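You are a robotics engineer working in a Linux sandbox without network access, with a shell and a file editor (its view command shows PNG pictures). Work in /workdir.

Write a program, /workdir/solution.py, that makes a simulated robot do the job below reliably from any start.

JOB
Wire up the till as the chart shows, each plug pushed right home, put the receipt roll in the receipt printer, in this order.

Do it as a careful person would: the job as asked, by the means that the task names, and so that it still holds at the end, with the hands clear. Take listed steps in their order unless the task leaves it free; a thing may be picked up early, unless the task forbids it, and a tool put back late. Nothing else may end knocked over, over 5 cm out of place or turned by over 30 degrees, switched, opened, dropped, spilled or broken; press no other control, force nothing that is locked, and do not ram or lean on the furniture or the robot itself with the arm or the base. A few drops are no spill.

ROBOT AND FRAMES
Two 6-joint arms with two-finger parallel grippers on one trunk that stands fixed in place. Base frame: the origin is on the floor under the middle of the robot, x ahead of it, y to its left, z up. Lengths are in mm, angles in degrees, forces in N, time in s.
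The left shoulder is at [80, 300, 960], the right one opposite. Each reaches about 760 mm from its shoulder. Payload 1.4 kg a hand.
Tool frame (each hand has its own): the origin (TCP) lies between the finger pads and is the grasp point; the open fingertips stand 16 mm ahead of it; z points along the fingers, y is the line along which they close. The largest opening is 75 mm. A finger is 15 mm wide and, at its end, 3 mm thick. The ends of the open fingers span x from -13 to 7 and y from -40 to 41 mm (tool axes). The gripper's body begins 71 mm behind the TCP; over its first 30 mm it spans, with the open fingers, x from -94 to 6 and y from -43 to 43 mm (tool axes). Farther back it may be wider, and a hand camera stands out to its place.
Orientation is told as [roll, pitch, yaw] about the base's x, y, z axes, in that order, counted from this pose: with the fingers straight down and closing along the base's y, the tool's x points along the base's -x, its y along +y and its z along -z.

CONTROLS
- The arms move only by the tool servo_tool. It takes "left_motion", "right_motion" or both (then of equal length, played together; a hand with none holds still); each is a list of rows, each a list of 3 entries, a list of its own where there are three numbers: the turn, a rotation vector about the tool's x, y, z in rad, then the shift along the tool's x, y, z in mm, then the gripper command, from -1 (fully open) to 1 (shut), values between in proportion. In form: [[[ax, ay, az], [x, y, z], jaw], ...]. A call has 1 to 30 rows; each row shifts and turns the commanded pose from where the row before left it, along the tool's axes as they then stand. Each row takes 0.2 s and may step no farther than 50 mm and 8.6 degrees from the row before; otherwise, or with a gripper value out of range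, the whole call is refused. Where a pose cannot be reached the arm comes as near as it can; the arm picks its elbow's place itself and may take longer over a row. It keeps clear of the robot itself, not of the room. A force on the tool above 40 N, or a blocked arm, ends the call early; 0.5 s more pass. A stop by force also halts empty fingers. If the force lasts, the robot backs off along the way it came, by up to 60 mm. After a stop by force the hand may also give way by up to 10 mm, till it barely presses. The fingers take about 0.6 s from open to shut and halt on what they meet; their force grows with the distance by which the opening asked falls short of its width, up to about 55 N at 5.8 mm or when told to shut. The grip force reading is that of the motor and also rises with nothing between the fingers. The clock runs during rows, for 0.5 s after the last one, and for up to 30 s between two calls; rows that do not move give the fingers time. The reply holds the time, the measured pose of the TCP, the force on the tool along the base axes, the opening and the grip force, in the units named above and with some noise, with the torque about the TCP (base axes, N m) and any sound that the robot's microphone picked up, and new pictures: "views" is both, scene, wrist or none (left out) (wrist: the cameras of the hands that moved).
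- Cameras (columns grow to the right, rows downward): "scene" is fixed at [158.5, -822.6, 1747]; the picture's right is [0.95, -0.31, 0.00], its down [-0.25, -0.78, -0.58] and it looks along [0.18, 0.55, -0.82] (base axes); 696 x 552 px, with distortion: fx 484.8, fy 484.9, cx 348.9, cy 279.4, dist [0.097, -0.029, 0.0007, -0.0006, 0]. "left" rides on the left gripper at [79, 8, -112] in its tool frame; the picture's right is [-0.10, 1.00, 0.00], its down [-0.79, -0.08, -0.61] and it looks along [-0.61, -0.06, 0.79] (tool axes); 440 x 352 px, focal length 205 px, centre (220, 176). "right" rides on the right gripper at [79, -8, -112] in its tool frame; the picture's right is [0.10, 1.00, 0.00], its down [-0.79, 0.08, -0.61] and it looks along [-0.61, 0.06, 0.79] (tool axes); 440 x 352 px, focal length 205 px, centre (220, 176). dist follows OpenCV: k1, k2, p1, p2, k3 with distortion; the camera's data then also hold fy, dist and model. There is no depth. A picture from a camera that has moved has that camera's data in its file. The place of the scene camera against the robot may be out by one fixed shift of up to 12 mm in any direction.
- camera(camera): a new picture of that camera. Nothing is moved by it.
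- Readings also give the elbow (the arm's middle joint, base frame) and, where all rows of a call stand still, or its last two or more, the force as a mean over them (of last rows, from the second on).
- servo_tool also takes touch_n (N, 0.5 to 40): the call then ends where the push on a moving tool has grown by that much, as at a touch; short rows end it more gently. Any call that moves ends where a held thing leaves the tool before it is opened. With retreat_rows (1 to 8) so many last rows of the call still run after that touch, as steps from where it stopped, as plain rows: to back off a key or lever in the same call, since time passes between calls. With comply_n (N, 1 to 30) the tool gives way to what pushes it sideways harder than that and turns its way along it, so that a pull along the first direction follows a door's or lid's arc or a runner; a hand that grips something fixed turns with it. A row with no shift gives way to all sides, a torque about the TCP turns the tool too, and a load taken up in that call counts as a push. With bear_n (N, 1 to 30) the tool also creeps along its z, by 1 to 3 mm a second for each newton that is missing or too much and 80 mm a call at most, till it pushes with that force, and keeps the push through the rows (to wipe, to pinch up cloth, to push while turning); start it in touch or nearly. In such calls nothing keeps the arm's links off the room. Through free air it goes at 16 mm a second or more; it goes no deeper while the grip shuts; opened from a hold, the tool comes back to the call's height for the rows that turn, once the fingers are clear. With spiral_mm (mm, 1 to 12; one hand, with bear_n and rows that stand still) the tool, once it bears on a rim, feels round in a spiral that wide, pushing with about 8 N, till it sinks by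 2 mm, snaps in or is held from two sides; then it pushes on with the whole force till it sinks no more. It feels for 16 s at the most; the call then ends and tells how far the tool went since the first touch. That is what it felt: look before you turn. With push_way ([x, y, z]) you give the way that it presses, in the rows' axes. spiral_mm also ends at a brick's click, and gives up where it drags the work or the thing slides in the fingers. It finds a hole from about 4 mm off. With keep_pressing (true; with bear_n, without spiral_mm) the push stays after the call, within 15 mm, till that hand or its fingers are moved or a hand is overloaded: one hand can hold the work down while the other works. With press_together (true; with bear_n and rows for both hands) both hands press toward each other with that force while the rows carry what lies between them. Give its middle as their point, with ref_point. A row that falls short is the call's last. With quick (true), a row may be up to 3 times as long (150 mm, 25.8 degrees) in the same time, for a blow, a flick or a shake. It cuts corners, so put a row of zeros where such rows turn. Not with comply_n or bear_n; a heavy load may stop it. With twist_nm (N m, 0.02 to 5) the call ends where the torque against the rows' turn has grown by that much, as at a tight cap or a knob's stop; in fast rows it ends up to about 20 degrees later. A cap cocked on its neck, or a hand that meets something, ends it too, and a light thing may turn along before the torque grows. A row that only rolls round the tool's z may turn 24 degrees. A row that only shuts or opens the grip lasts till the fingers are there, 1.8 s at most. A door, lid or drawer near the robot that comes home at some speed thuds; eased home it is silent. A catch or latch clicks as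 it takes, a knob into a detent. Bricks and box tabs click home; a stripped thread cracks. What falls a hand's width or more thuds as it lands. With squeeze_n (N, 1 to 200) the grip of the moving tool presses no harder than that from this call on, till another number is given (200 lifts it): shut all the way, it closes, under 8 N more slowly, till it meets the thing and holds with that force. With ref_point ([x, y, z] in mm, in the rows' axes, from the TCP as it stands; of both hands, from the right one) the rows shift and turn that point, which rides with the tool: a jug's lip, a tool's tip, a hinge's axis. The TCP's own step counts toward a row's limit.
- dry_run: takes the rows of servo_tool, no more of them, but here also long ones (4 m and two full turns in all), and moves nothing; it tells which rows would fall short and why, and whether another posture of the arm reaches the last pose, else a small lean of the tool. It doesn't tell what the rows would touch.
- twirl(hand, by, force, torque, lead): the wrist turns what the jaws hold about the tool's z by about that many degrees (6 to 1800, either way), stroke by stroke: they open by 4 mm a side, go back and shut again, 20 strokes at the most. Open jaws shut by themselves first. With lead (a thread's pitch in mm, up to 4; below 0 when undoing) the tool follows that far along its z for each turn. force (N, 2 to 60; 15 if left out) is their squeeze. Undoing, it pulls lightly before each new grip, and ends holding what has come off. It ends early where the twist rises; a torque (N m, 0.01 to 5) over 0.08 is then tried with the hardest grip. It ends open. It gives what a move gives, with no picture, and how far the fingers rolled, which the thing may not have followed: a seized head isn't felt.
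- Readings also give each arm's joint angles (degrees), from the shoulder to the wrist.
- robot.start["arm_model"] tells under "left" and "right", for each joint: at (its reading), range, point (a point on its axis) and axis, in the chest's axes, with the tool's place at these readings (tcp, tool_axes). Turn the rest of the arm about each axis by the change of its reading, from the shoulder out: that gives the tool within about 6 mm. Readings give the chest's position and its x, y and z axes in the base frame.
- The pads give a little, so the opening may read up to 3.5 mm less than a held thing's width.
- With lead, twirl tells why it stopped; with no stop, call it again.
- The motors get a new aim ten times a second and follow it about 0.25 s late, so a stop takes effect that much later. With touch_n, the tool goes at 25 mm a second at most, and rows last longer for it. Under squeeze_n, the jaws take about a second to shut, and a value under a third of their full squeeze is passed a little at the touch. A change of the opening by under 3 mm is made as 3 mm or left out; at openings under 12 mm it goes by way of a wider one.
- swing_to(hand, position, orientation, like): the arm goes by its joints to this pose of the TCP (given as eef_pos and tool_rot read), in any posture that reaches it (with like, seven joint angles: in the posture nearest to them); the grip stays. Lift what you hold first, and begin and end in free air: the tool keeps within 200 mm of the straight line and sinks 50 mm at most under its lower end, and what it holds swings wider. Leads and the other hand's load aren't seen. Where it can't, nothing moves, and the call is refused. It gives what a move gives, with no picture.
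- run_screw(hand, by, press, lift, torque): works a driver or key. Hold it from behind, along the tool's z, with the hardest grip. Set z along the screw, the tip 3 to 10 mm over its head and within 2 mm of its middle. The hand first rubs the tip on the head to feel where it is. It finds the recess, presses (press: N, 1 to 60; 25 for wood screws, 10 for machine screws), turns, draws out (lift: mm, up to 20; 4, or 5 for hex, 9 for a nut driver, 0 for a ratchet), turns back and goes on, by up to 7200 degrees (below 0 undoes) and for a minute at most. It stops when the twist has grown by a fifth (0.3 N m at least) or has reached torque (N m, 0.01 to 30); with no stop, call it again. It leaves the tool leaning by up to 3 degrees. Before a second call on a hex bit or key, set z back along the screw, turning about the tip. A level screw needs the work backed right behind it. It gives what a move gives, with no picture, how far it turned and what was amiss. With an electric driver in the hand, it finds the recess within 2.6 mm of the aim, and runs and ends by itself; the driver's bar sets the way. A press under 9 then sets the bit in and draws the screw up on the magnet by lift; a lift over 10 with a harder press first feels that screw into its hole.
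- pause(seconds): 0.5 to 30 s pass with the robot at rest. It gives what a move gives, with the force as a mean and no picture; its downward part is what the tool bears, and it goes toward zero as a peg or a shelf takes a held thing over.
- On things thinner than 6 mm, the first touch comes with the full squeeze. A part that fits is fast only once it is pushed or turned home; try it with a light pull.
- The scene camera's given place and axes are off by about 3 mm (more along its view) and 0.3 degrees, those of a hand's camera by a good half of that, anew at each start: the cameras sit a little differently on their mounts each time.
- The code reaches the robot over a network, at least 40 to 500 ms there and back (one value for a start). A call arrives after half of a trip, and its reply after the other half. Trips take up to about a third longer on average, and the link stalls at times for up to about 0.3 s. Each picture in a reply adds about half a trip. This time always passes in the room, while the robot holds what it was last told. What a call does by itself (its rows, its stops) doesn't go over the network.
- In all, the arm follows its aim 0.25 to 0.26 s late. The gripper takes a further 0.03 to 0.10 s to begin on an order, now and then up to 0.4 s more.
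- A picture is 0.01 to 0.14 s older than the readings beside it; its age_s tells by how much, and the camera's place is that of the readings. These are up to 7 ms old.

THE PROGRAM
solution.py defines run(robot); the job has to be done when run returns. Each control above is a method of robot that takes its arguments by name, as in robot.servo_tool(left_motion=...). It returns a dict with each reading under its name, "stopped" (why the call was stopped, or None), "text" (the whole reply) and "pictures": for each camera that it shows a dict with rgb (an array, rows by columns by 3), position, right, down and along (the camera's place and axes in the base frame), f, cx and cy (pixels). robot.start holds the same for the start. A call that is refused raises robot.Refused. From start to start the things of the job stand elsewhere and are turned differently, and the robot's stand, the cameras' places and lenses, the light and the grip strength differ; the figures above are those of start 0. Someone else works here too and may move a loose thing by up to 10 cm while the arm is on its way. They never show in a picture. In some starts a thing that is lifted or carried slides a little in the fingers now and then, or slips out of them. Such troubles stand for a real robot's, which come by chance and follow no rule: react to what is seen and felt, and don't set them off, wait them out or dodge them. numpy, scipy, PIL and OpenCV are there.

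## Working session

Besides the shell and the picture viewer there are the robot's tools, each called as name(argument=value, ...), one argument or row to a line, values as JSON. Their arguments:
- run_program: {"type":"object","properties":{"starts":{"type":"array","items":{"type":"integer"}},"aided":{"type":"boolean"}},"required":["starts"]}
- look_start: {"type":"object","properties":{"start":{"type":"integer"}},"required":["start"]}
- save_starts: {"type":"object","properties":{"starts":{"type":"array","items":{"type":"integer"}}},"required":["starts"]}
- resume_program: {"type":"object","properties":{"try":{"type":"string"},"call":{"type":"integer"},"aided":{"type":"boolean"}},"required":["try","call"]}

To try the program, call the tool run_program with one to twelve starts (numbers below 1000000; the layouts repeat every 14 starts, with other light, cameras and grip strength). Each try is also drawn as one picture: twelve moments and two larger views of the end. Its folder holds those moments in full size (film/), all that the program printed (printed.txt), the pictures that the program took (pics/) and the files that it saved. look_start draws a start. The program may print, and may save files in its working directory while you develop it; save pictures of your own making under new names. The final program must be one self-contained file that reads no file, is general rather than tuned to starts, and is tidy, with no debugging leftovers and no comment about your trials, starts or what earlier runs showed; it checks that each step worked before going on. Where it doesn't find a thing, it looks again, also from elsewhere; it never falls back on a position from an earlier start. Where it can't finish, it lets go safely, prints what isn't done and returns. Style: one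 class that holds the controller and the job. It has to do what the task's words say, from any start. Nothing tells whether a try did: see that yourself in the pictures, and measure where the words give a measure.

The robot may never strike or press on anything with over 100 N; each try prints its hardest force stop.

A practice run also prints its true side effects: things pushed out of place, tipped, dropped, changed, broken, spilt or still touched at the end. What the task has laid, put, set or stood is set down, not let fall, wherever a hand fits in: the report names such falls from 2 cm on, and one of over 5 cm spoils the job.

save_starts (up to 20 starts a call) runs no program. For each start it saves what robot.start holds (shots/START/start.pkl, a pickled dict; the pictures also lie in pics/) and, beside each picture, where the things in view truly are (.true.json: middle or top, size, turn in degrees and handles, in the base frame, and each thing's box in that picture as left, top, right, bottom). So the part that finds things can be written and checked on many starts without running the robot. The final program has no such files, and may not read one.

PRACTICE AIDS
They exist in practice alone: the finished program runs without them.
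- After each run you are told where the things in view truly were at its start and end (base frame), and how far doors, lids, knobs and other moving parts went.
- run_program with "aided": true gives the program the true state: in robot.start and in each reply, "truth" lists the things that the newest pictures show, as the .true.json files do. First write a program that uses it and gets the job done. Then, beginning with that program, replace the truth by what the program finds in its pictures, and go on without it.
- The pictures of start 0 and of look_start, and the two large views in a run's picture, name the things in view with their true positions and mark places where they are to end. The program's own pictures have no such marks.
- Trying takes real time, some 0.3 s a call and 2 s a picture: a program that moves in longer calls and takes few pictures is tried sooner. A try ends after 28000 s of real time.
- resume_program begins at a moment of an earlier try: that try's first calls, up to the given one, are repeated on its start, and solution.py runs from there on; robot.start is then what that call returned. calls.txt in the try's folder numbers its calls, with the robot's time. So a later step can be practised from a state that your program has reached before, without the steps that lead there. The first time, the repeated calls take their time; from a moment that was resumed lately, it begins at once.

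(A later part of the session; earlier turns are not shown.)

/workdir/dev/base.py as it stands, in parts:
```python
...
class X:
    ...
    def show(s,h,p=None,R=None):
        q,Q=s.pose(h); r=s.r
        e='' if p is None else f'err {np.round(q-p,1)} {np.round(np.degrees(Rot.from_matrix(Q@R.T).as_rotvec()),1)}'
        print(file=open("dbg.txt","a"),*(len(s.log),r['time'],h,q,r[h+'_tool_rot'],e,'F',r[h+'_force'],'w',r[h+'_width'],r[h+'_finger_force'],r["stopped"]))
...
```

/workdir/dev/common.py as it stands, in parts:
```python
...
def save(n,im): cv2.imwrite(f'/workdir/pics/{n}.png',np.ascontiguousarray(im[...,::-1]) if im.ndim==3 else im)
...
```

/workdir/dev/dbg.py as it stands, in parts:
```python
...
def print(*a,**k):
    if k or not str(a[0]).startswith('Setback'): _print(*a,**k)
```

```bash
cd /workdir && sed -n 331,660p src/f_job.py; cat dev/dbg.py dev/lay2.py
```

```text
        plug, goal = arm.held, SOCKETS[socket][1][1]
        far = SimpleNamespace(kind=plug.kind, socket=None, share=0.5, fresh=False)
        second = next(name for name in SOCKETS if name != socket and SOCKETS[name][0] == plug.kind)
        self.plugs = [other for other in self.plugs if other.kind != plug.kind or other is plug]
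        rated = []
        for side, x, slack in product((1, -1), (-135, -155, -110, -175), (0, 50, 100)):
            place = lying(plug.kind, x, goal + side * (325 + 0.55 * x - slack), side * 90)
            cost = (abs(x + 135) / 8 + slack / 2 + 150 * self.litter_at(far, place, np.r_[-40:41:8], np.r_[-24:25:4])
                    + 60 * self.under_loop(place[:3, 3]) + 15 * (side * (SOCKETS[second][1][1] - goal) < 0))
            rated.append((cost, place))
        for _, far.pose in sorted(rated, key=lambda item: item[0]):
            way = self.plan_grip(far, far.pose, second) and self.laying_way(arm, socket, far.pose)
            if way:
                self.plugs.append(far)
                arm.parked = False
                self.follow(arm, way[:3], 25)
                self.drive(arm, [], still=12)  # the lead stops swinging
                return self.follow(arm, way[3:], 18)

    # ------------------------------------------------------------ plugging in

    def nose(self, arm):
        """Where the tip of the held plug's nose is."""
        length, _, _, _, nose = PLUG[arm.held.kind]
        return carry(self.hand(arm) @ self.in_hand(arm), (length / 2 + nose, 0, 0))

    def seating(self, arm, socket, depth, offset=(0, 0)):
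        """The hand's pose with the held plug's nose so deep in a socket."""
        return seated(socket, depth, offset) @ inverse(self.in_hand(arm))

    def plug_in(self, arm, socket):
        """Carry the held plug to a socket, line it up by sight and push it home."""
        plug, binds = arm.held, 0
        self.travel(arm, self.seating(arm, socket, -40, (0, 5)), max(SOCKETS[socket][1][2] + 25, 95), self.slack_pull(arm))
        self.look(arm)
        for offset in ((0, 0.5), (0, 0.5), (1.2, 1.5), (-1.2, -0.5), (-1.2, 1.5), (1.2, -0.5)):
            self.settle(arm, self.seating(arm, socket, -12, (0, -2)), AHEAD, 3, 2)
            self.look(arm)
            self.settle(arm, self.seating(arm, socket, -4, offset), AHEAD, 2, 2)
            self.look(arm)
            self.settle(arm, self.seating(arm, socket, 0, offset), AHEAD, 1.3, 5, beyond=3.5, force=3)
            touch = self.nose(arm)[0]
            if self.push_home(arm, socket, offset):
                return
            if self.nose(arm)[0] < touch + 1.5:
                ray = plug.gripped[:3, 3] / np.linalg.norm(plug.gripped[:3, 3])
                plug.gripped = shifted(plug.gripped, -0.7 * self.nose(arm)[0] * ray)
            else:
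                binds += 1
            plug.sightings = []
            self.draw_back(arm)
            if binds == 2:
                break
        raise Setback(f"a {plug.kind} plug did not go into the {socket} socket")

    def push_home(self, arm, socket, offset=(0, 0)):
        """Push with growing force until the plug snaps in, and let go; False if it stands on the socket's rim."""
        plug, first = arm.held, self.nose(arm)[0]
        for force in PUSHES:
            self.press(arm, self.seating(arm, socket, self.nose(arm)[0] + 2.5, offset), force)
            if self.reply["text"].rfind("snap") > self.reply["text"].rfind("pop"):
                plug.socket, plug.pose = socket, seated(socket, PLUG[plug.kind][4])
                self.let_go(arm)
                self.in_doubt |= self.inspect(plug, self.look(arm)) > HOME_WITHIN
                return True
            depth, *aside = self.nose(arm) - SOCKETS[socket][1]
            if np.hypot(*aside) > 4.5 or (force[0] > 20 and depth < first + 1.5):
                break
        return False

    def draw_back(self, arm):
        """Pull the held plug off the devices' faces, no harder than needed."""
        for force in (2, 5, 9, 14, 20, 26):
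            if self.nose(arm)[0] > -4:
                self.press(arm, shifted(self.hand(arm), -6 * AHEAD), -force * AHEAD)

    def inspect(self, plug, view):
        """How far a plug stands out of its socket in this view; infinite if it is not seen there."""
        home = seated(plug.socket, PLUG[plug.kind][4])
        fit = best_fit(fit_outline(view, shifted(home, -out * AHEAD), plug.kind, spread(2.5, 0.7, 0.5, 1, 1.5, 1.5), (4, 2.5, 1.5))
                       for out in (0, 4, 8))
        return home[0, 3] - fit.pose[0, 3] if fit.share > 0.4 else np.inf

    def stands_out(self, plug):
        """How far a plug stands out of its socket; if it seems to, it is looked at from other sides too."""
        outs = []
        for (_, arm), yaw in product(self.arms_for(plug.pose[:3, 3]), (0, 25, -25, 45)):
            pose = frame(plug.pose[:3, 3] + euler(yaw=yaw) @ [-60, 0, 0] + [0, 0, 85], hand_axes(yaw, 25))
            if self.clearances(arm, [pose], 50)[0] > 12 and self.reaches(arm, [pose]):
                self.turn_to(arm)
                arm.opening = 50
                self.travel(arm, pose, 160)
                outs.append(self.inspect(plug, self.look(arm)))
                if outs[-1] < HOME_WITHIN or len(outs) == 3:
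                    break
        return min(outs, default=0)

    def take_seated(self, plug):
        """Grip a plug that sits in a socket; gives the arm that has it."""
        socket, plug.socket = plug.socket, None
        try:
            plan = self.plan_grip(plug, plug.pose, socket)
            if not plan:
                raise Setback(f"the plug in the {socket} socket cannot be gripped")
            self.pick(plan[1], plug, plan[2])
        except Setback:
            plug.socket, plug.pose = socket, seated(socket, PLUG[plug.kind][4])
            raise
        return plan[1]

    def check_plugs(self):
        """Look at every plug that should be home; push in one that stands out, and forget one that is gone."""
        for plug in sorted((plug for plug in self.plugs if plug.socket), key=lambda plug: -plug.pose[1, 3]):
            out, socket = self.stands_out(plug), plug.socket
            if out == np.inf:
                self.plugs = [other for other in self.plugs if other is not plug]
            elif out > HOME_WITHIN:
                plug.pose = shifted(plug.pose, -out * AHEAD)
                arm = self.take_seated(plug)
                if not self.push_home(arm, socket):
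                    self.draw_back(arm)
                    self.plug_in(arm, socket)
        self.in_doubt = False

    def lay_anew(self, plug):
        """Pull out a lead whose free end cannot be had, lay it out afresh and plug it in again."""
        socket, arm = plug.socket, self.take_seated(plug)
        self.draw_back(arm)
        self.follow(arm, [self.seating(arm, socket, -25)], 10)
        self.lay_out(arm, socket)
        self.plug_in(arm, socket)

    # ------------------------------------------------------------ the wiring, step by step

    def open_sockets(self):
        """The sockets that still lack a plug, in the order to serve them."""
        return [socket for socket in ORDER if all(plug.socket != socket for plug in self.plugs)]

    def advance(self, socket):
        """Bring a loose plug to a socket, or nearer to that; False if none can be had."""
        plans = [(self.plan_grip(plug, plug.pose, socket), plug) for plug in self.loose_ends(SOCKETS[socket][0])]
        plans.sort(key=lambda item: item[0][0] if item[0] else 50 + 40 * self.under_loop(item[1].pose[:3, 3]))
        plan, plug = plans[0]
        if self.review(plug):
            return True
        if not (plan and (is_plain(plan[2]) or self.boldness)) and self.shift([plug for _, plug in plans], socket):
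            self.setbacks[socket] += 0.5
            return True
        if plan:
            _, arm, grip = plan
            self.pick(arm, plug, grip)
            if self.anchor(plug) is None:
                self.lay_out(arm, socket)
            self.plug_in(arm, socket)
        return bool(plan)

    def work_on(self, socket):
        """Take the next step toward having a plug in this socket."""
        colour, place, _ = SOCKETS[socket]
        fast = [plug for plug in self.plugs if plug.kind == colour and plug.socket]
        stuck = fast and self.setbacks[socket] > 5 * (1 + self.setbacks[colour])
        if stuck or not (self.search(lambda: self.loose_ends(colour), place) and self.advance(socket)):
            self.plugs = [plug for plug in self.plugs if plug.socket or plug.kind != colour]
            if not fast:
                raise Setback(f"no {colour} plug is within reach")
            self.setbacks.update([colour, socket])
            self.lay_anew(fast[0])

    def attempt(self, name, step, *arguments):
        """Try a step; after each setback, its choices are varied more boldly."""
        self.boldness = min(int(self.setbacks[name]), 3)
        try:
            step(*arguments)
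        except (Setback, np.linalg.LinAlgError) as setback:
            self.setbacks[name] += 1
            self.recover(setback)

    def recover(self, setback):
        """After a setback, leave the hands empty and off the table."""
        print(f"Setback: {setback}.")
        for arm in self.arms:
            for _ in range(4):
                with suppress(Setback):
                    self.unload(arm)
                    break

    def unload(self, arm):
        """Set down what is still in a hand."""
        thing = arm.held
        if thing and arm.width < 2.5:
            thing.pose, arm.held = shifted(thing.pose, (self.hand(arm) - thing.pose)[:3, 3] * [1, 1, 0]), None
            self.roll = None if thing is self.roll else self.roll
        if not arm.held:
            if self.hand(arm)[2, 3] < 60:
                self.let_go(arm)
            return
        thing.width = arm.width
        if thing is self.roll:
            self.set_roll_down(arm, thing.pose)
        else:
            self.draw_back(arm)
            anchored = self.anchor(thing) is not None and thing.pose[2, 3] < 25
            places = self.free_places(thing, thing.pose if anchored else self.hand(arm) @ self.in_hand(arm))
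            self.lay_down(arm, places, 90 * (abs(self.in_hand(arm)[1, 1]) < 0.7))

    def wire_up(self):
        """Serve the sockets one by one; the plugs are checked at the end, and when one may have come out."""
        checked = False
        while True:
            sockets = [socket for socket in self.open_sockets() if self.setbacks[socket] < PATIENCE]
            if (self.in_doubt or not (sockets or checked)) and self.setbacks["check"] < PATIENCE:
                self.in_doubt = checked = True
                self.attempt("check", self.check_plugs)
            elif sockets:
                checked = False
                self.setbacks[sockets[0]] += 0.1
                self.attempt(sockets[0], self.work_on, sockets[0])
            else:
                return

    # ------------------------------------------------------------ the roll

    def roll_landing(self, arm, in_hand, place):
        """The hand's pose that lays the roll at a place, or None if the arm cannot do that."""
        for skew, tilt in product((0, 180), (22, 35, 10, 45, 0)):
            axes = hand_axes(heading(place) + skew, tilt)
            hand = frame(place[:3, 3] - axes @ in_hand[:3, 3], axes)
            if self.reaches(arm, [hand, shifted(hand, [0, 0, 80])]):
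                return hand

    def plan_roll_grip(self):
        """The arm and the grip with which to take the roll by its end faces."""
        pose = self.roll.pose
        for (_, arm), skew, tilt in product(self.arms_for(pose[:3, 3], BAY), (0, 180), (22, 35, 10, 0)):
            grip = Grip(tilt, 0, skew, FULL_OPENING - ROLL_WIDTH, 0, 5)
            hand = grip_pose("roll", pose, grip)
            if (self.clearances(arm, [hand], FULL_OPENING, boxes=self.obstacles(arm)[:-1])[0] > 3
                    and self.reaches(arm, [hand, self.hover(hand)])
                    and self.roll_landing(arm, clamped(hand, pose), frame(BAY)) is not None):
                return arm, grip
        self.roll = None
        raise Setback("the roll lies out of reach")

    def take_roll(self):
        """Grip the roll, after a look that tells whether it is still there; gives the arm that has it."""
        roll, (arm, grip) = self.roll, self.plan_roll_grip()
        self.turn_to(arm)
        arm.opening = FULL_OPENING
        self.travel(arm, self.hover(grip_pose("roll", roll.pose, grip)), 140)
        for height in (35, 0):
            view, self.roll = self.look(arm), None
            fit = fit_outline(view, roll.pose, "roll", spread(5, 5, 2, 0.5, 0.5, 6), (9, 5, 3, 2))
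            if fit.share < 0.4 or distance(fit.pose, roll.pose) > 15:
                self.note_table(view)
                raise Setback("the roll is not where it was")
            self.roll, roll.pose = roll, fit.pose
            self.follow(arm, [shifted(grip_pose("roll", roll.pose, grip), [0, 0, height + 10])], 12)
            self.settle(arm, shifted(grip_pose("roll", roll.pose, grip), [0, 0, height]), DOWN, 3, 2)
        self.set_jaws(arm, 0, squeeze_n=25)
        if abs(arm.width - ROLL_WIDTH) > 5:
            self.roll = None
            raise Setback("the fingers missed the roll")
        self.note_grip(arm, roll)
        return arm

    def set_roll_down(self, arm, place):
        """Carry the held roll over a place, lower it until it lies there, and let go."""
        def landing(height):
            hand = self.roll_landing(arm, self.in_hand(arm), place)
            if hand is None:
                raise Setback("the roll's place is out of reach")
            return shifted(hand, [0, 0, height])

        self.travel(arm, landing(55), 125)
        self.look(arm)
        self.settle(arm, landing(45), DOWN, 3, 3)
        self.look(arm)
        self.follow(arm, [landing(10)], 10)
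        self.follow(arm, [landing(-4)], 4)
        self.let_go(arm, 10)

    def check_bay(self):
        """Look whether the roll lies in the printer."""
        for (_, arm), tilt in product(self.arms_for(BAY), (22, 35, 45)):
            pose = frame(BAY + [-15, 0, 75], hand_axes(0, tilt))
            if self.reaches(arm, [pose]):
                self.turn_to(arm)
                arm.opening = FULL_OPENING
                self.travel(arm, pose, 135)
                view = self.look(arm)
                fit = best_fit(fit_outline(view, frame(BAY + [x, 0, 0]), "roll", spread(5, 8, 2, 0.5, 0.5, 8), (9, 5, 3, 2))
                               for x in (0, -10, 10))
                if fit.share > 0.45 and (abs(fit.pose[:3, 3] - BAY) < [20, 30, 12]).all():
                    self.roll_loaded = True
                    return
        self.roll = None
        raise Setback("the roll is not in the printer")

    def load_roll(self):
        if self.search(lambda: self.roll, BAY):
            self.set_roll_down(self.take_roll(), frame(BAY))
        self.check_bay()

    # ------------------------------------------------------------ the whole job

    def run(self):
        self.attempt("till", self.find_till)
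        if any(arm.ready for arm in self.arms):
            self.attempt("search", self.search, lambda: len(self.plugs) == len(SOCKETS))
            self.wire_up()
            while not (self.open_sockets() or self.roll_loaded) and self.setbacks["roll"] < PATIENCE:
                self.attempt("roll", self.load_roll)
            if self.in_doubt:
                self.wire_up()
            for arm in self.arms * 2:
                self.attempt("park", self.park, arm)
        undone = [f"no plug is home in the {socket} socket" for socket in self.open_sockets()]
        undone += [] if self.roll_loaded else ["the roll is not in the printer"]
        print("Not done: " + "; ".join(undone) + "." if undone else "The till is wired up and the roll is in the printer.")


def run(robot):
    TillJob(robot).run()

# ======================================================== development only
import pickle as _pk, time as _time, traceback as _tb
np.set_printoptions(precision=1,suppress=True,linewidth=220)
_LOG=[]; _F=open('dbg.txt','a',buffering=1); _N=[0]
def _s(a):
    if isinstance(a,(float,np.floating)): return '%.2f'%a
    if isinstance(a,np.ndarray): return '['+' '.join('%.1f'%x for x in a.ravel())+']'
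    return str(a)
def say(*a): print('%4d'%_N[0],*map(_s,a),file=_F)
class Rec:
    def __init__(s,robot): s._r=robot; s.start=robot.start; s.Refused=robot.Refused; _LOG.append(('start',{},robot.start))
    def __getattr__(s,n):
        def f(**k):
            r=getattr(s._r,n)(**k); _N[0]+=1; _LOG.append((n,k,{a:b for a,b in r.items() if a!='pictures'}))
            extra=[l for l in r['text'].split('\n') if not l.startswith(('left_','right_','chest','time','stops so far','picture','{','left joints','right joints'))]
            if extra and n!='camera': say('!!',extra)
            return r
        return f
def pose6(T): return np.r_[T[:3,3],Rotation.from_matrix(T[:3,:3]).as_euler('xyz',degrees=True)].round(1)
def hand6(T): return pose6(T@frame(axes=FINGERS_DOWN))
def p3(T): return '(%.0f %.0f %.0f / %.0f)'%(*T[:3,3],heading(T))
def dump(): _pk.dump(_LOG,open('log.pkl','wb'))
def wrap(name,before=None,after=None):
    old=getattr(TillJob,name)
    def f(self,*a,**k):
        x=before(self,*a,**k) if before else None; r=old(self,*a,**k)
        if after: after(self,r,x,*a,**k)
        return r
    setattr(TillJob,name,f)
def _after_look(self,v,before,arm,*a,**k):
    h=arm.held
    say('  look',arm.name[0],'marks',v.marks,hand6(v.hand),'corr',difference(v.hand,before)[:3],*(('held',_best[0],pose6(frame(axes=hand_axes(0,47))@self.in_hand(arm))) if h else ()))
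    _LOG.append(('view',dict(arm=arm.name,n=_N[0],pose=v.pose,hand=v.hand,mount=v.mount,marks=v.marks,joints=arm.joints,width=arm.width,travel=arm.travel,till=self.till,nominal=arm.mount,table=v.table,
        fix=(self.fixes[-1].pose,self.fixes[-1].noise) if v.marks else None,held=h and (h.kind,h.in_camera,h.gripped),plugs=[(p.kind,p.pose,p.socket) for p in self.plugs],roll=self.roll and self.roll.pose),self.reply))
wrap('look',lambda s,arm,*a,**k:s.hand(arm),_after_look)
wrap('drive',lambda s,arm,*a,**k:(arm.joints,arm.aim),lambda s,r,x,arm,aims,*a,**k:_LOG.append(('drive',dict(n=_N[0],arm=arm.name,q0=x[0],a0=x[1],q=arm.joints,a=arm.aim,rows=len(aims)),None)))
def p4(T): return p3(T)+('R%.0f'%roll_of(T) if abs(roll_of(T))>3 else '')+('P%.0f'%np.degrees(-T[2,0]) if abs(T[2,0])>.06 else '')
def g4(g): return '(t%g l%.0f k%g r%g s%g u%g)'%tuple(g)
wrap('note_table',None,lambda s,*a:say('  table',*['%s%s%.1f%s'%(p.kind[0],p4(p.pose),p.share,'' if p.fresh else '?') for p in s.plugs if not p.socket],'roll',s.roll and p3(s.roll.pose)))
_cur=[None]
wrap('attempt',lambda s,name,*a:_cur.__setitem__(0,name))
wrap('plan_shift',None,lambda s,r,*a:say('SHIFT',r and p3(r[2]),r and r[3]))
wrap('laying_way',None,lambda s,r,x,arm,so,place:r and say('LAY',p3(place),round(heading(r[3]@s.in_hand(arm)))))
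def _state(s): _pk.dump({k:v for k,v in vars(s).items() if k not in('robot','reply')},open('state_%d.pkl'%_N[0],'wb'))
wrap('recover',lambda s,why:(_state(s),say('SETBACK',_cur[0],':',why,[a.width for a in s.arms])))
wrap('pick',lambda s,arm,plug,grip,**k:say('WORK',_cur[0],':',arm.name[0],plug.kind,p4(plug.pose),g4(grip)),lambda s,r,x,arm,thing,grip,**k:say('  picked w',arm.width,'prior',pose6(frame(axes=hand_axes(0,47))@s.in_hand(arm))))
_sock=[None]
def _nose(s,arm): return s.nose(arm)-SOCKETS[_sock[0]][1]
wrap('push_home',lambda s,arm,socket,*a:(_sock.__setitem__(0,socket),say('  aligned',_nose(s,arm))),lambda s,r,x,arm,socket,*a:say('HOME' if r else 'MISSED',socket))
wrap('press',None,lambda s,r,x,arm,goal,force:say('  press',int(force[0]),_nose(s,arm)) if arm.held and _sock[0] else 0)
_fo=fit_outline; _best=[0]
def best_fit(fits):
    r=max(fits,key=lambda f:f.share); _best[0]=r.share; return r
wrap('inspect',None,lambda s,r,x,plug,view:say('  out',plug.socket,r,_best[0]))
def run(robot):
    j=TillJob(Rec(robot)); t=_time.time()
    try: (experiment if 'experiment' in globals() else TillJob.run)(j)
    except BaseException: say(_tb.format_exc()); raise
    finally: say('END',j.reply['time'],'real %.0f'%(_time.time()-t),'cpu %.0f'%_time.process_time(),{k:int(v) for k,v in j.setbacks.items() if v>=1}); dump()
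wrap('check_bay',None,lambda s,r,x:say('BAY ok',_best[0]))
wrap('take_roll',lambda s:say('WORK roll',p3(s.roll.pose)),lambda s,r,x:say('  picked w',r.width))
_print=print
def print(*a,**k):
    if k or not str(a[0]).startswith('Setback'): _print(*a,**k)
def experiment(j):
    j.attempt("till", j.find_till)
    j.attempt("search", j.search, lambda: len(j.plugs) == len(SOCKETS))
    for so in ("receipt printer","cash drawer"):
        while so in j.open_sockets() and j.setbacks[so]<4:
            j.setbacks[so]+=.1; j.attempt(so,j.work_on,so)
        e=j.loose_ends(SOCKETS[so][0])
        if e: j.attempt('x',j.look_at,e[0].pose[:3,3])
        for t in j.robot._r.camera(camera='scene')['truth']:
            if t.get('name','').startswith(SOCKETS[so][0]+' plug'): say('TRUTH',t)
    for a in j.arms: j.attempt('park',j.park,a)
```

```bash
cd /workdir && ls runs | tail -30; cat dev/brief.sh; for d in runs/019*; do echo $d; grep -E 'LAY|TRUTH|SETBACK' $d/dbg.txt | cut -c1-220 | head -12; done 2>/dev/null | head -120
```

```text
015_start1
015_start2
015_start3
015_start4
015_start5
015_start7
016_start0
016_start2
016_start3
016_start4
016_start5
017_start101
017_start104
017_start105
017_start106
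017_start108
017_start109
017_start110
017_start111
018_start110
019_start101
019_start104
019_start108
019_start109
019_start110
019_start111
019_start112
019_start113
019_start114
019_start116
#!/bin/bash
# brief.sh run [width] : one line per step; clean steps are shortened
grep -v -E '^ *[0-9]+   (look|table|press|aligned)' /workdir/runs/$1/dbg.txt | grep -v "!! \['heard: snap[^]]*'\]$" | sed -E 's/ +/ /g' | awk '/WORK|END/{printf "\n"} {printf "%s |", $0}' | sed -E 's/\| ?[0-9]+ (aligned|HOME|MISSED|out|picked)/| \1/g; s/prior \[[^]]*\]//g; s/(HOME|MISSED|out) (till|cash|receipt|power|card) ?[A-Za-z]*/\1/g; s/(HOME|MISSED|out) scanner/\1/g; s/WORK //; s/SETBACK [^:]*: /SB /g; s/\| out -?[01]\.[0-9]+ [01]\.[0-9]+ //g; s/ \| picked w ([0-9.]+)0 +/ w\1 /; s/ \[[0-9.]+, [0-9.]+\]//g; s/(till|cash|receipt) //g; s/\(t43 l-?0 k0 r22 s-3 u0\)//; s/ \/ /\//g; s/MISSED/M/g; s/a [a-z]+ plug //g; s/hand out of reach, approached as far as the arm can//g;s/\| //g' | cut -c1-${2:-200}; echo
runs/019_start101
  31 LAY (-135 -121 7 / -90) 0
  52 TRUTH {'name': 'yellow plug', 'centre': [231.0, 122.0, 614.0], 'size': [16.0, 14.0, 55.0], 'yaw': 40.0, 'tilt': 8, 'foot_top_z': [585.0, 642.0]}
  52 TRUTH {'name': 'yellow plug', 'centre': [481.0, 130.0, 780.0], 'size': [16.0, 14.0, 55.0], 'yaw': -90.0, 'tilt': 90, 'foot_top_z': [773.0, 787.0]}
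  72 LAY (-135 91 7 / 90) 0
  94 TRUTH {'name': 'red plug', 'centre': [481.0, -160.0, 780.0], 'size': [16.0, 14.0, 55.0], 'yaw': -90.0, 'tilt': 90, 'foot_top_z': [773.0, 787.0]}
  94 TRUTH {'name': 'red plug', 'centre': [355.0, 107.0, 747.0], 'size': [16.0, 14.0, 55.0], 'yaw': -13.0, 'tilt': 90, 'foot_top_z': [740.0, 754.0]}
runs/019_start104
  45 LAY (-175 -99 7 / -90) 45
 101 SETBACK receipt printer : a yellow plug did not go into the receipt printer socket [2.4, 14.9]
 119 LAY (-175 -99 7 / -90) 0
 122 SETBACK receipt printer : the arm was stopped (out of reach) [15.1, 2.2]
 134 SETBACK receipt printer : a yellow plug lies tipped [28.1, 2.2]
 140 TRUTH {'name': 'yellow plug', 'centre': [232.0, 155.0, 495.0], 'size': [16.0, 14.0, 55.0], 'yaw': 147.0, 'tilt': 4, 'foot_top_z': [467.0, 523.0]}
 140 TRUTH {'name': 'yellow plug', 'centre': [361.0, 138.0, 751.0], 'size': [16.0, 14.0, 55.0], 'yaw': -87.0, 'tilt': 89, 'foot_top_z': [741.0, 761.0]}
 152 LAY (-135 91 7 / 90) 0
 171 TRUTH {'name': 'red plug', 'centre': [481.0, -210.0, 780.0], 'size': [16.0, 14.0, 55.0], 'yaw': -90.0, 'tilt': 90, 'foot_top_z': [773.0, 787.0]}
 171 TRUTH {'name': 'red plug', 'centre': [349.0, 51.0, 747.0], 'size': [16.0, 14.0, 55.0], 'yaw': -13.0, 'tilt': 90, 'foot_top_z': [740.0, 754.0]}
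runs/019_start108
  29 LAY (-135 -71 7 / -90) 0
  49 TRUTH {'name': 'yellow plug', 'centre': [414.0, -117.0, 747.0], 'size': [16.0, 14.0, 55.0], 'yaw': -138.0, 'tilt': 90, 'foot_top_z': [740.0, 754.0]}
  49 TRUTH {'name': 'yellow plug', 'centre': [531.0, 80.0, 780.0], 'size': [16.0, 14.0, 55.0], 'yaw': -90.0, 'tilt': 90, 'foot_top_z': [773.0, 787.0]}
  56 LAY (-135 91 7 / 90) 0
  77 TRUTH {'name': 'red plug', 'centre': [531.0, -210.0, 780.0], 'size': [16.0, 14.0, 55.0], 'yaw': -90.0, 'tilt': 90, 'foot_top_z': [773.0, 787.0]}
  77 TRUTH {'name': 'red plug', 'centre': [404.0, 42.0, 747.0], 'size': [16.0, 14.0, 55.0], 'yaw': -23.0, 'tilt': 89, 'foot_top_z': [740.0, 755.0]}
runs/019_start109
  29 LAY (-135 -121 7 / -90) 0
  49 TRUTH {'name': 'yellow plug', 'centre': [345.0, -76.0, 747.0], 'size': [16.0, 14.0, 55.0], 'yaw': -169.0, 'tilt': 90, 'foot_top_z': [740.0, 754.0]}
  49 TRUTH {'name': 'yellow plug', 'centre': [481.0, 180.0, 780.0], 'size': [16.0, 14.0, 55.0], 'yaw': -90.0, 'tilt': 90, 'foot_top_z': [773.0, 787.0]}
  59 LAY (-135 91 7 / 90) 0
  80 TRUTH {'name': 'red plug', 'centre': [344.0, 161.0, 747.0], 'size': [16.0, 14.0, 55.0], 'yaw': -6.0, 'tilt': 90, 'foot_top_z': [740.0, 754.0]}
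  80 TRUTH {'name': 'red plug', 'centre': [481.0, -110.0, 780.0], 'size': [16.0, 14.0, 55.0], 'yaw': -90.0, 'tilt': 90, 'foot_top_z': [773.0, 787.0]}
runs/019_start110
  33 LAY (-175 -99 7 / -90) 0
  54 TRUTH {'name': 'yellow plug', 'centre': [231.0, 166.0, 614.0], 'size': [16.0, 14.0, 55.0], 'yaw': 40.0, 'tilt': 7, 'foot_top_z': [586.0, 643.0]}
  54 TRUTH {'name': 'yellow plug', 'centre': [481.0, 180.0, 780.0], 'size': [16.0, 14.0, 55.0], 'yaw': -90.0, 'tilt': 90, 'foot_top_z': [773.0, 787.0]}
  65 LAY (-110 104 7 / 90) 0
  87 TRUTH {'name': 'red plug', 'centre': [396.0, 177.0, 747.0], 'size': [16.0, 14.0, 55.0], 'yaw': -9.0, 'tilt': 90, 'foot_top_z': [740.0, 754.0]}
  87 TRUTH {'name': 'red plug', 'centre': [481.0, -110.0, 780.0], 'size': [16.0, 14.0, 55.0], 'yaw': -90.0, 'tilt': 90, 'foot_top_z': [773.0, 787.0]}
runs/019_start111
  30 SETBACK receipt printer : the fingers missed a yellow plug [0.0, 3.2]
  37 SETBACK receipt printer : a yellow plug is not where it was [2.0, 28.3]
  43 SETBACK receipt printer : a yellow plug is not where it was [2.0, 28.3]
  49 SETBACK receipt printer : a yellow plug is not where it was [2.0, 28.3]
  51 TRUTH {'name': 'yellow plug', 'centre': [468.0, -197.0, 747.0], 'size': [16.0, 14.0, 55.0], 'yaw': 180.0, 'tilt': 90, 'foot_top_z': [740.0, 754.0]}
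  51 TRUTH {'name': 'yellow plug', 'centre': [485.0, 153.0, 747.0], 'size': [16.0, 14.0, 55.0], 'yaw': -6.0, 'tilt': 90, 'foot_top_z': [740.0, 754.0]}
  59 LAY (-135 91 7 / 90) 0
  80 TRUTH {'name': 'red plug', 'centre': [481.0, -210.0, 780.0], 'size': [16.0, 14.0, 55.0], 'yaw': -90.0, 'tilt': 90, 'foot_top_z': [773.0, 787.0]}
  80 TRUTH {'name': 'red plug', 'centre': [331.0, 69.0, 748.0], 'size': [16.0, 14.0, 55.0], 'yaw': 7.0, 'tilt': 90, 'foot_top_z': [740.0, 756.0]}
runs/019_start112
  46 LAY (-175 259 7 / 90) -20
  65 TRUTH {'name': 'yellow plug', 'centre': [530.0, 30.0, 780.0], 'size': [16.0, 14.0, 55.0], 'yaw': -90.0, 'tilt': 89, 'foot_top_z': [773.0, 788.0]}
  65 TRUTH {'name': 'yellow plug', 'centre': [354.0, 216.0, 747.0], 'size': [16.0, 14.0, 55.0], 'yaw': -24.0, 'tilt': 90, 'foot_top_z': [740.0, 754.0]}
  77 LAY (-135 91 7 / 90) -20
  97 TRUTH {'name': 'red plug', 'centre': [391.0, 26.0, 748.0], 'size': [16.0, 14.0, 55.0], 'yaw': 6.0, 'tilt': 92, 'foot_top_z': [740.0, 757.0]}
  97 TRUTH {'name': 'red plug', 'centre': [531.0, -260.0, 780.0], 'size': [16.0, 14.0, 55.0], 'yaw': -90.0, 'tilt': 90, 'foot_top_z': [773.0, 787.0]}
runs/019_start113
  43 LAY (-175 -49 7 / -90) 0
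  63 TRUTH {'name': 'yellow plug', 'centre': [480.0, 30.0, 780.0], 'size': [16.0, 14.0, 55.0], 'yaw': -90.0, 'tilt': 90, 'foot_top_z': [773.0, 787.0]}
  63 TRUTH {'name': 'yellow plug', 'centre': [278.0, -219.0, 747.0], 'size': [16.0, 14.0, 55.0], 'yaw': 169.0, 'tilt': 90, 'foot_top_z': [740.0, 754.0]}
  70 LAY (-135 91 7 / 90) -20
  92 TRUTH {'name': 'red plug', 'centre': [481.0, -260.0, 780.0], 'size': [16.0, 14.0, 55.0], 'yaw': -90.0, 'tilt': 90, 'foot_top_z': [773.0, 787.0]}
  92 TRUTH {'name': 'red plug', 'centre': [363.0, -24.0, 747.0], 'size': [16.0, 14.0, 55.0], 'yaw': -36.0, 'tilt': 89, 'foot_top_z': [740.0, 755.0]}
runs/019_start114
  30 LAY (-135 -121 7 / -90) 0
  51 TRUTH {'name': 'yellow plug', 'centre': [373.0, -117.0, 747.0], 'size': [16.0, 14.0, 55.0], 'yaw': -153.0, 'tilt': 90, 'foot_top_z': [740.0, 754.0]}
  51 TRUTH {'name': 'yellow plug', 'centre': [481.0, 130.0, 780.0], 'size': [16.0, 14.0, 55.0], 'yaw': -90.0, 'tilt': 90, 'foot_top_z': [773.0, 787.0]}
  74 LAY (-110 104 7 / 90) 0
  96 TRUTH {'name': 'red plug', 'centre': [481.0, -160.0, 780.0], 'size': [16.0, 14.0, 55.0], 'yaw': -90.0, 'tilt': 90, 'foot_top_z': [773.0, 787.0]}
  96 TRUTH {'name': 'red plug', 'centre': [358.0, 123.0, 751.0], 'size': [16.0, 14.0, 55.0], 'yaw': -12.0, 'tilt': 81, 'foot_top_z': [738.0, 763.0]}
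runs/019_start116
  30 LAY (-155 370 7 / 90) 0
  49 TRUTH {'name': 'yellow plug', 'centre': [351.0, 318.0, 747.0], 'size': [16.0, 14.0, 55.0], 'yaw': 10.0, 'tilt': 90, 'foot_top_z': [740.0, 754.0]}
  49 TRUTH {'name': 'yellow plug', 'centre': [531.0, 80.0, 780.0], 'size': [16.0, 14.0, 55.0], 'yaw': -90.0, 'tilt': 90, 'foot_top_z': [773.0, 787.0]}
  59 LAY (-110 104 7 / 90) 0
  82 TRUTH {'name': 'red plug', 'centre': [397.0, 91.0, 750.0], 'size': [16.0, 14.0, 55.0], 'yaw': 5.0, 'tilt': 90, 'foot_top_z': [740.0, 760.0]}
  82 TRUTH {'name': 'red plug', 'centre': [531.0, -210.0, 780.0], 'size': [16.0, 14.0, 55.0], 'yaw': -90.0, 'tilt': 90, 'foot_top_z': [773.0, 787.0]}
```

```bash
cd /workdir && ls runs/019_start101 runs/019_start101/film runs/019_start101/pics | head -70; sed -n 1,60p runs/019_start101/dbg.txt | cut -c1-230; cat dev/show.py dev/multi.py dev/calls.py
```

```text
runs/019_start101:
calls.txt
dbg.txt
film
film.png
log.pkl
pics
printed.txt
solution.py

runs/019_start101/film:
00_0s.png
01_20s.png
02_39s.png
03_59s.png
04_77s.png
05_99s.png
06_118s.png
07_142s.png
08_165s.png
09_202s.png
10_241s.png
11_272s.png

runs/019_start101/pics:
000_left.json
000_left.png
000_right.json
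000_right.png
000_scene.json
000_scene.png
003_left.json
003_left.png
005_left.json
005_left.png
008_left.json
008_left.png
012_right.json
012_right.png
015_right.json
015_right.png
017_right.json
017_right.png
022_left.json
022_left.png
025_left.json
025_left.png
029_right.json
029_right.png
032_right.json
032_right.png
037_left.json
037_left.png
041_left.json
041_left.png
053_left.json
053_left.png
057_left.json
057_left.png
060_left.json
060_left.png
069_left.json
069_left.png
073_right.json
073_right.png
074_scene.json
074_scene.png
076_right.json
076_right.png
080_right.json
   2   look l marks 7 [-125.4 63.1 170.3 2.0 -28.9 -0.3] corr [7.3 2.7 -2.6]
   4   look l marks 3 [-101.7 22.2 113.0 -0.0 -39.3 -24.8] corr [-0.3 -0.7 0.0]
   6   look l marks 4 [-101.9 96.9 114.9 -0.1 -39.9 24.3] corr [-0.5 -1.6 0.6]
   9   look r marks 7 [-130.5 -197.9 177.7 1.1 -30.6 -1.7] corr [0.4 2.5 1.6]
  11   look r marks 6 [-105.9 -238.3 112.2 -0.6 -39.2 -24.1] corr [-1.3 1.7 0.6]
  13   look r marks 5 [-102.3 -163.1 112.2 -0.3 -39.2 24.4] corr [0.1 -1.2 0.2]
  16   look l marks 0 [-147.0 280.3 162.3 0.2 0.5 -0.4] corr [0.0 0.0 0.0]
  16   table w(-102 232 6 / 81)1.0 y(-138 373 7 / 100)1.0 y(-108 26 6 / -88)1.0 w(-87 -18 7 / -92)0.7 roll (-47 327 29 / -2)
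  18   look l marks 5 [-145.8 -21.7 167.5 -0.7 0.0 -0.1] corr [2.1 0.6 -0.5]
  18   table y(-104 22 6 / -89)1.0 g(-169 -196 5 / 87)P-91.0 b(-174 -111 6 / 95)1.0 w(-88 -114 6 / -89)R161.0 w(-99 231 6 / 82)1.0 y(-138 373 7 / 100)0.9 r(-47 -199 6 / 91)0.9 roll (-47 327 29 / -2)
  21   look r marks 6 [-146.3 -278.7 163.1 0.9 0.3 0.1] corr [0.3 -0.6 -0.3]
  21   table r(-55 -547 7 / -90)1.0 g(-169 -192 6 / 85)1.0 b(-174 -108 6 / 95)1.0 b(-144 -457 6 / -85)1.0 w(-99 231 6 / 82)0.9 y(-104 31 8 / -95)R110.8 y(-138 373 7 / 100)0.8 r(-47 -196 7 / 89)0.8 w(-91 -113 6 / -93)0.7 roll (-47 
  23   look r marks 3 [-145.0 -499.1 166.3 0.1 0.1 -0.3] corr [1.1 1.8 1.3]
  23   table r(-47 -194 6 / 87)1.0 g(-203 -541 7 / -95)1.0 b(-145 -456 6 / -85)1.0 r(-55 -547 7 / -90)0.9 g(-169 -192 6 / 85)0.9 b(-174 -108 6 / 95)0.9 w(-99 231 6 / 82)0.8 y(-104 31 8 / -95)R110.8 y(-138 373 7 / 100)0.7 w(-91 -11
  23 WORK receipt printer : l yellow (-138 373 7 / 100) (t43 l0 k-12 r22 s-3 u0)
  26   look l marks 0 [-141.3 345.2 82.2 0.9 -42.7 87.2] corr [-0.1 -0.1 0.0]
  29   look l marks 0 [-138.0 363.2 34.5 0.2 -42.9 87.7] corr [-0.1 0.0 0.0]
  31   picked w 15.20 prior [8.2 0.0 -7.4 0.0 -4.0 -0.0]
  31 LAY (-135 -121 7 / -90) 0
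  37   look l marks 2 [-80.1 132.4 49.8 0.4 -42.0 -0.3] corr [0.3 -1.3 0.3] held 0.87 [8.1 -0.9 -7.0 0.1 -3.4 -0.3]
  40   look l marks 2 [-46.7 128.7 47.5 -0.7 -43.8 0.5] corr [0.3 -0.5 0.2] held 0.88 [8.4 -0.8 -7.1 0.0 -3.1 -0.2]
  42   look l marks 1 [-39.1 129.7 48.7 -0.1 -44.0 0.2] corr [0.2 0.1 0.2] held 0.91 [8.1 -0.8 -7.0 0.1 -3.4 -0.3]
  43   aligned [1.8 0.3 0.4]
  44   press 8 [2.8 0.2 0.5]
  45   press 15 [6.1 0.1 0.3]
  46 !! ['heard: snap']
  46   press 21 [11.7 0.2 0.7]
  49   look l marks 3 [-39.0 134.7 102.1 0.2 -43.8 0.5] corr [0.3 1.7 -0.5]
  49   out receipt printer -0.10 0.98
  49 HOME receipt printer
  52   look r marks 5 [-150.9 -121.4 162.5 -0.1 0.4 0.3] corr [0.4 0.2 -1.5]
  52   table w(-207 -12 7 / 84)1.0 r(-47 -198 6 / 89)1.0 b(-174 -109 6 / 95)1.0 g(-169 -194 5 / 84)0.9 g(-203 -541 7 / -95)0.9? b(-145 -456 6 / -85)0.9? r(-55 -547 7 / -90)0.8? w(-99 231 6 / 82)0.7? y(-243 79 7 / 89)0.6 roll (-47 
  52 TRUTH {'name': 'yellow plug', 'centre': [231.0, 122.0, 614.0], 'size': [16.0, 14.0, 55.0], 'yaw': 40.0, 'tilt': 8, 'foot_top_z': [585.0, 642.0]}
  52 TRUTH {'name': 'yellow plug', 'centre': [481.0, 130.0, 780.0], 'size': [16.0, 14.0, 55.0], 'yaw': -90.0, 'tilt': 90, 'foot_top_z': [773.0, 787.0]}
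  52 SHIFT (-72 -228 7 / 89) 0
  52 WORK cash drawer : r red (-47 -198 6 / 89) (t35 l-18 k0 r22 s0 u0)
  54   look r marks 2 [-59.0 -223.2 87.1 -20.9 -32.9 100.4] corr [-0.9 0.7 -0.7]
  57   look r marks 0 [-49.9 -199.7 42.0 -21.6 -33.1 100.0] corr [-0.2 -0.0 -0.1]
  59   picked w 16.20 prior [6.8 -0.0 -13.1 0.0 -11.9 0.0]
  65   look r marks 7 [-110.0 -226.9 164.5 -0.1 0.2 0.1] corr [0.5 0.0 -0.4]
  65   table w(-29 -154 6 / 28)1.0 r(-76 -227 7 / 90)1.0 b(-174 -109 7 / 95)1.0 w(-207 -12 7 / 84)0.9? g(-203 -541 7 / -95)0.8? b(-145 -456 6 / -85)0.8? r(-55 -547 7 / -90)0.7? g(-170 -202 5 / 86)0.6 y(-243 79 7 / 89)0.5? roll (-4
  65 WORK cash drawer : r red (-76 -227 7 / 90) (t48.5 l0 k-12 r22 s-7 u0)
  67   look r marks 2 [-82.5 -254.0 81.6 1.2 -47.7 76.7] corr [-0.1 0.4 -0.6]
  70   look r marks 1 [-77.6 -235.9 34.4 0.3 -48.3 77.2] corr [-0.0 -0.3 -0.2]
  72   picked w 15.20 prior [11.1 0.0 -8.1 -0.0 1.6 0.0]
  72 LAY (-135 91 7 / 90) 0
  78   look r marks 5 [-82.5 -161.8 49.9 -0.8 -47.6 0.7] corr [-0.3 0.2 -0.3] held 0.86 [11.1 0.3 -7.6 -0.1 1.8 -0.1]
  81   look r marks 5 [-50.8 -159.0 45.5 0.4 -48.9 -0.0] corr [-0.4 0.4 -0.5] held 0.86 [11.0 0.2 -7.5 -0.1 1.9 -0.0]
  84   look r marks 5 [-44.1 -159.5 47.8 0.2 -49.0 -0.0] corr [0.0 -0.0 0.1] held 0.88 [11.0 0.2 -7.5 -0.1 1.9 -0.0]
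  85   aligned [3.7 -0.5 1.5]
  86   press 8 [7.5 -0.7 1.2]
  87   press 15 [9.6 -0.7 0.9]
  88 !! ['heard: snap']
  88   press 21 [13.6 -0.7 1.0]
  91   look r marks 7 [-42.8 -164.7 99.5 -0.5 -48.9 0.0] corr [0.4 -1.5 -0.8]
  91   out cash drawer -0.45 0.94
  91 HOME cash drawer
  94   look l marks 5 [-151.3 88.6 166.6 -0.5 0.1 -0.1] corr [0.5 -0.5 0.7]
  94   table r(-140 105 7 / 77)1.0 b(-175 -112 6 / 97)P-71.0 w(-30 -160 7 / 18)R180.9 w(-226 -33 6 / 83)0.9 g(-203 -541 7 / -95)0.7? b(-145 -456 6 / -85)0.7? g(-170 -202 5 / 86)0.5? y(-243 79 7 / 89)0.5? roll (-47 322 33 / -0)
  94 TRUTH {'name': 'red plug', 'centre': [481.0, -160.0, 780.0], 'size': [16.0, 14.0, 55.0], 'yaw': -90.0, 'tilt': 90, 'foot_top_z': [773.0, 787.0]}
import sys; sys.path.insert(0,'/workdir/dev')
from common import *
run=sys.argv[1]; ns=[int(a) for a in sys.argv[2].split(',')]
z=float(sys.argv[3]) if len(sys.argv)>3 else 1
box=tuple(int(a) for a in sys.argv[4].split(',')) if len(sys.argv)>4 else (0,0,440,352)
V=views(run); ks=sorted(V)
ims=[]
for n in ns:
    k=min(ks,key=lambda a:abs(a-n)); ims.append(crop(V[k][1]['rgb'],box,z,1.2,k))
save('show',grid(ims,max(1,int(1400//ims[0].shape[1]))if len(ims)>1 else 1))
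import sys; sys.path.insert(0,'/workdir/dev')
from common import *
z=float(sys.argv[1]); box=tuple(int(a) for a in sys.argv[2].split(',')); ims=[]
for a in sys.argv[3:]:
    run,ns=a.split(':'); V=views(run); ks=sorted(V)
    for n in map(int,ns.split(',')):
        k=min(ks,key=lambda a:abs(a-n)); ims.append(crop(V[k][1]['rgb'],box,z,1.2,run[-3:]+':%d'%k))
save('show',grid(ims,max(1,int(1400//ims[0].shape[1]))if len(ims)>1 else 1))
import sys,pickle,numpy as np
np.set_printoptions(precision=1,suppress=True,linewidth=200)
run,a,b=sys.argv[1],int(sys.argv[2]),int(sys.argv[3])
L=pickle.load(open(f'/workdir/runs/{run}/log.pkl','rb')); n=0
for name,k,r in L:
    if name in('view','drive','start'): continue
    n+=1
    if a<=n<=b:
        s='left' if 'left_motion' in k else 'right'
        print(n,s[0],len(k.get(s+'_motion',[])),np.array(r[s+'_eef_pos']),np.array(r[s+'_tool_rot']),'F',np.array(r[s+'_force']),'w',r[s+'_width'],'q',np.array(r[s+'_joint angles'])[[0,1,3,4,5,6]],'STOP' if r['stopped'] else '')
```

View /workdir/runs/019_start101/film.png

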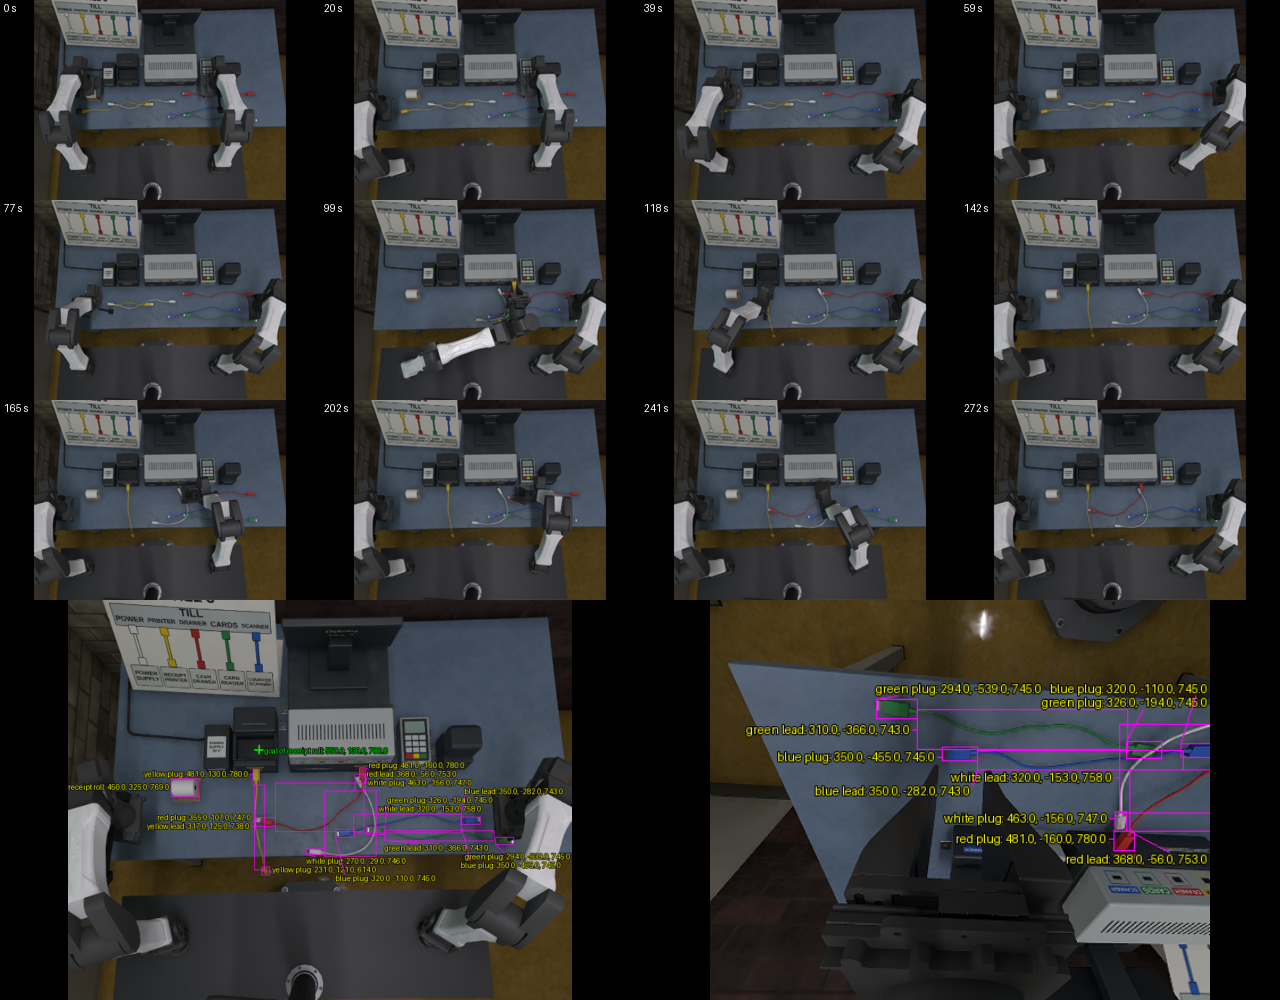

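```bash
cd /workdir && python - <<'E'
from PIL import Image
ims=[Image.open(f'runs/019_start101/film/{n}.png') for n in ('04_77s','05_99s','06_118s')]
print(ims[0].size)
w,h=ims[0].size
out=Image.new('RGB',(w*2,h*2))
for i,im in enumerate(ims): out.paste(im,((i%2)*w,(i//2)*h))
out.save('pics/show.png')
E
cat runs/019_start101/calls.txt | sed -n 28,40p; cat dev/lay.py
```

```text
(640, 400)
28 76.9 s servo_tool
29 77.7 s servo_tool
30 80.7 s servo_tool
31 82.7 s servo_tool
32 91.8 s servo_tool
33 95.8 s servo_tool
34 98.8 s servo_tool
35 105.4 s servo_tool
36 107.5 s servo_tool
37 108.3 s servo_tool
38 111.4 s servo_tool
39 114.2 s servo_tool
40 115.1 s servo_tool
import sys; sys.path.insert(0,'/workdir/dev')
from main import *
from common import truth,true_station,save,grid
from t3 import tplugs
S=0.42
def px(p): return (int((460-p[1])*S),int((60-p[0])*S))
def draw(i,things=None,label=None):
    im=np.full((int(320*S),int(1130*S),3),(120,135,150),np.uint8); T=inverse(true_station(i))
    for lo,hi,sh in DEVICES.values(): cv2.rectangle(im,px(lo),px(hi),sh,-1)
    for n,(c,p,_) in SOCKETS.items(): cv2.circle(im,px(p+[25*(p[2]>60)+8,0,0]),3,PAINT[c],-1)
    cv2.rectangle(im,px((-22,354)),px((-69,297)),(255,255,255),-1)
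    tp=tplugs(i,things)
    for t in things or truth(i%14):
        if t['name'].endswith('lead'):
            c=t['name'].split()[0]; P=carry(T,t['corners']); cv2.polylines(im,[np.int32([px(p) for p in P])],True,PAINT[c],1)
    for c,p in tp:
        cv2.fillConvexPoly(im,np.int32([px(q) for q in carry(p,[(-15,-8,0),(15,-8,0),(28,0,0),(15,8,0),(-15,8,0)])]),PAINT[c])
    cv2.putText(im,str(i if label is None else label),(3,14),0,.5,(0,0,0),1); im[-1]=0; im[:,-1]=0
    return im
if __name__=='__main__': save('lay',grid([draw(i) for i in range(14)],3))
```

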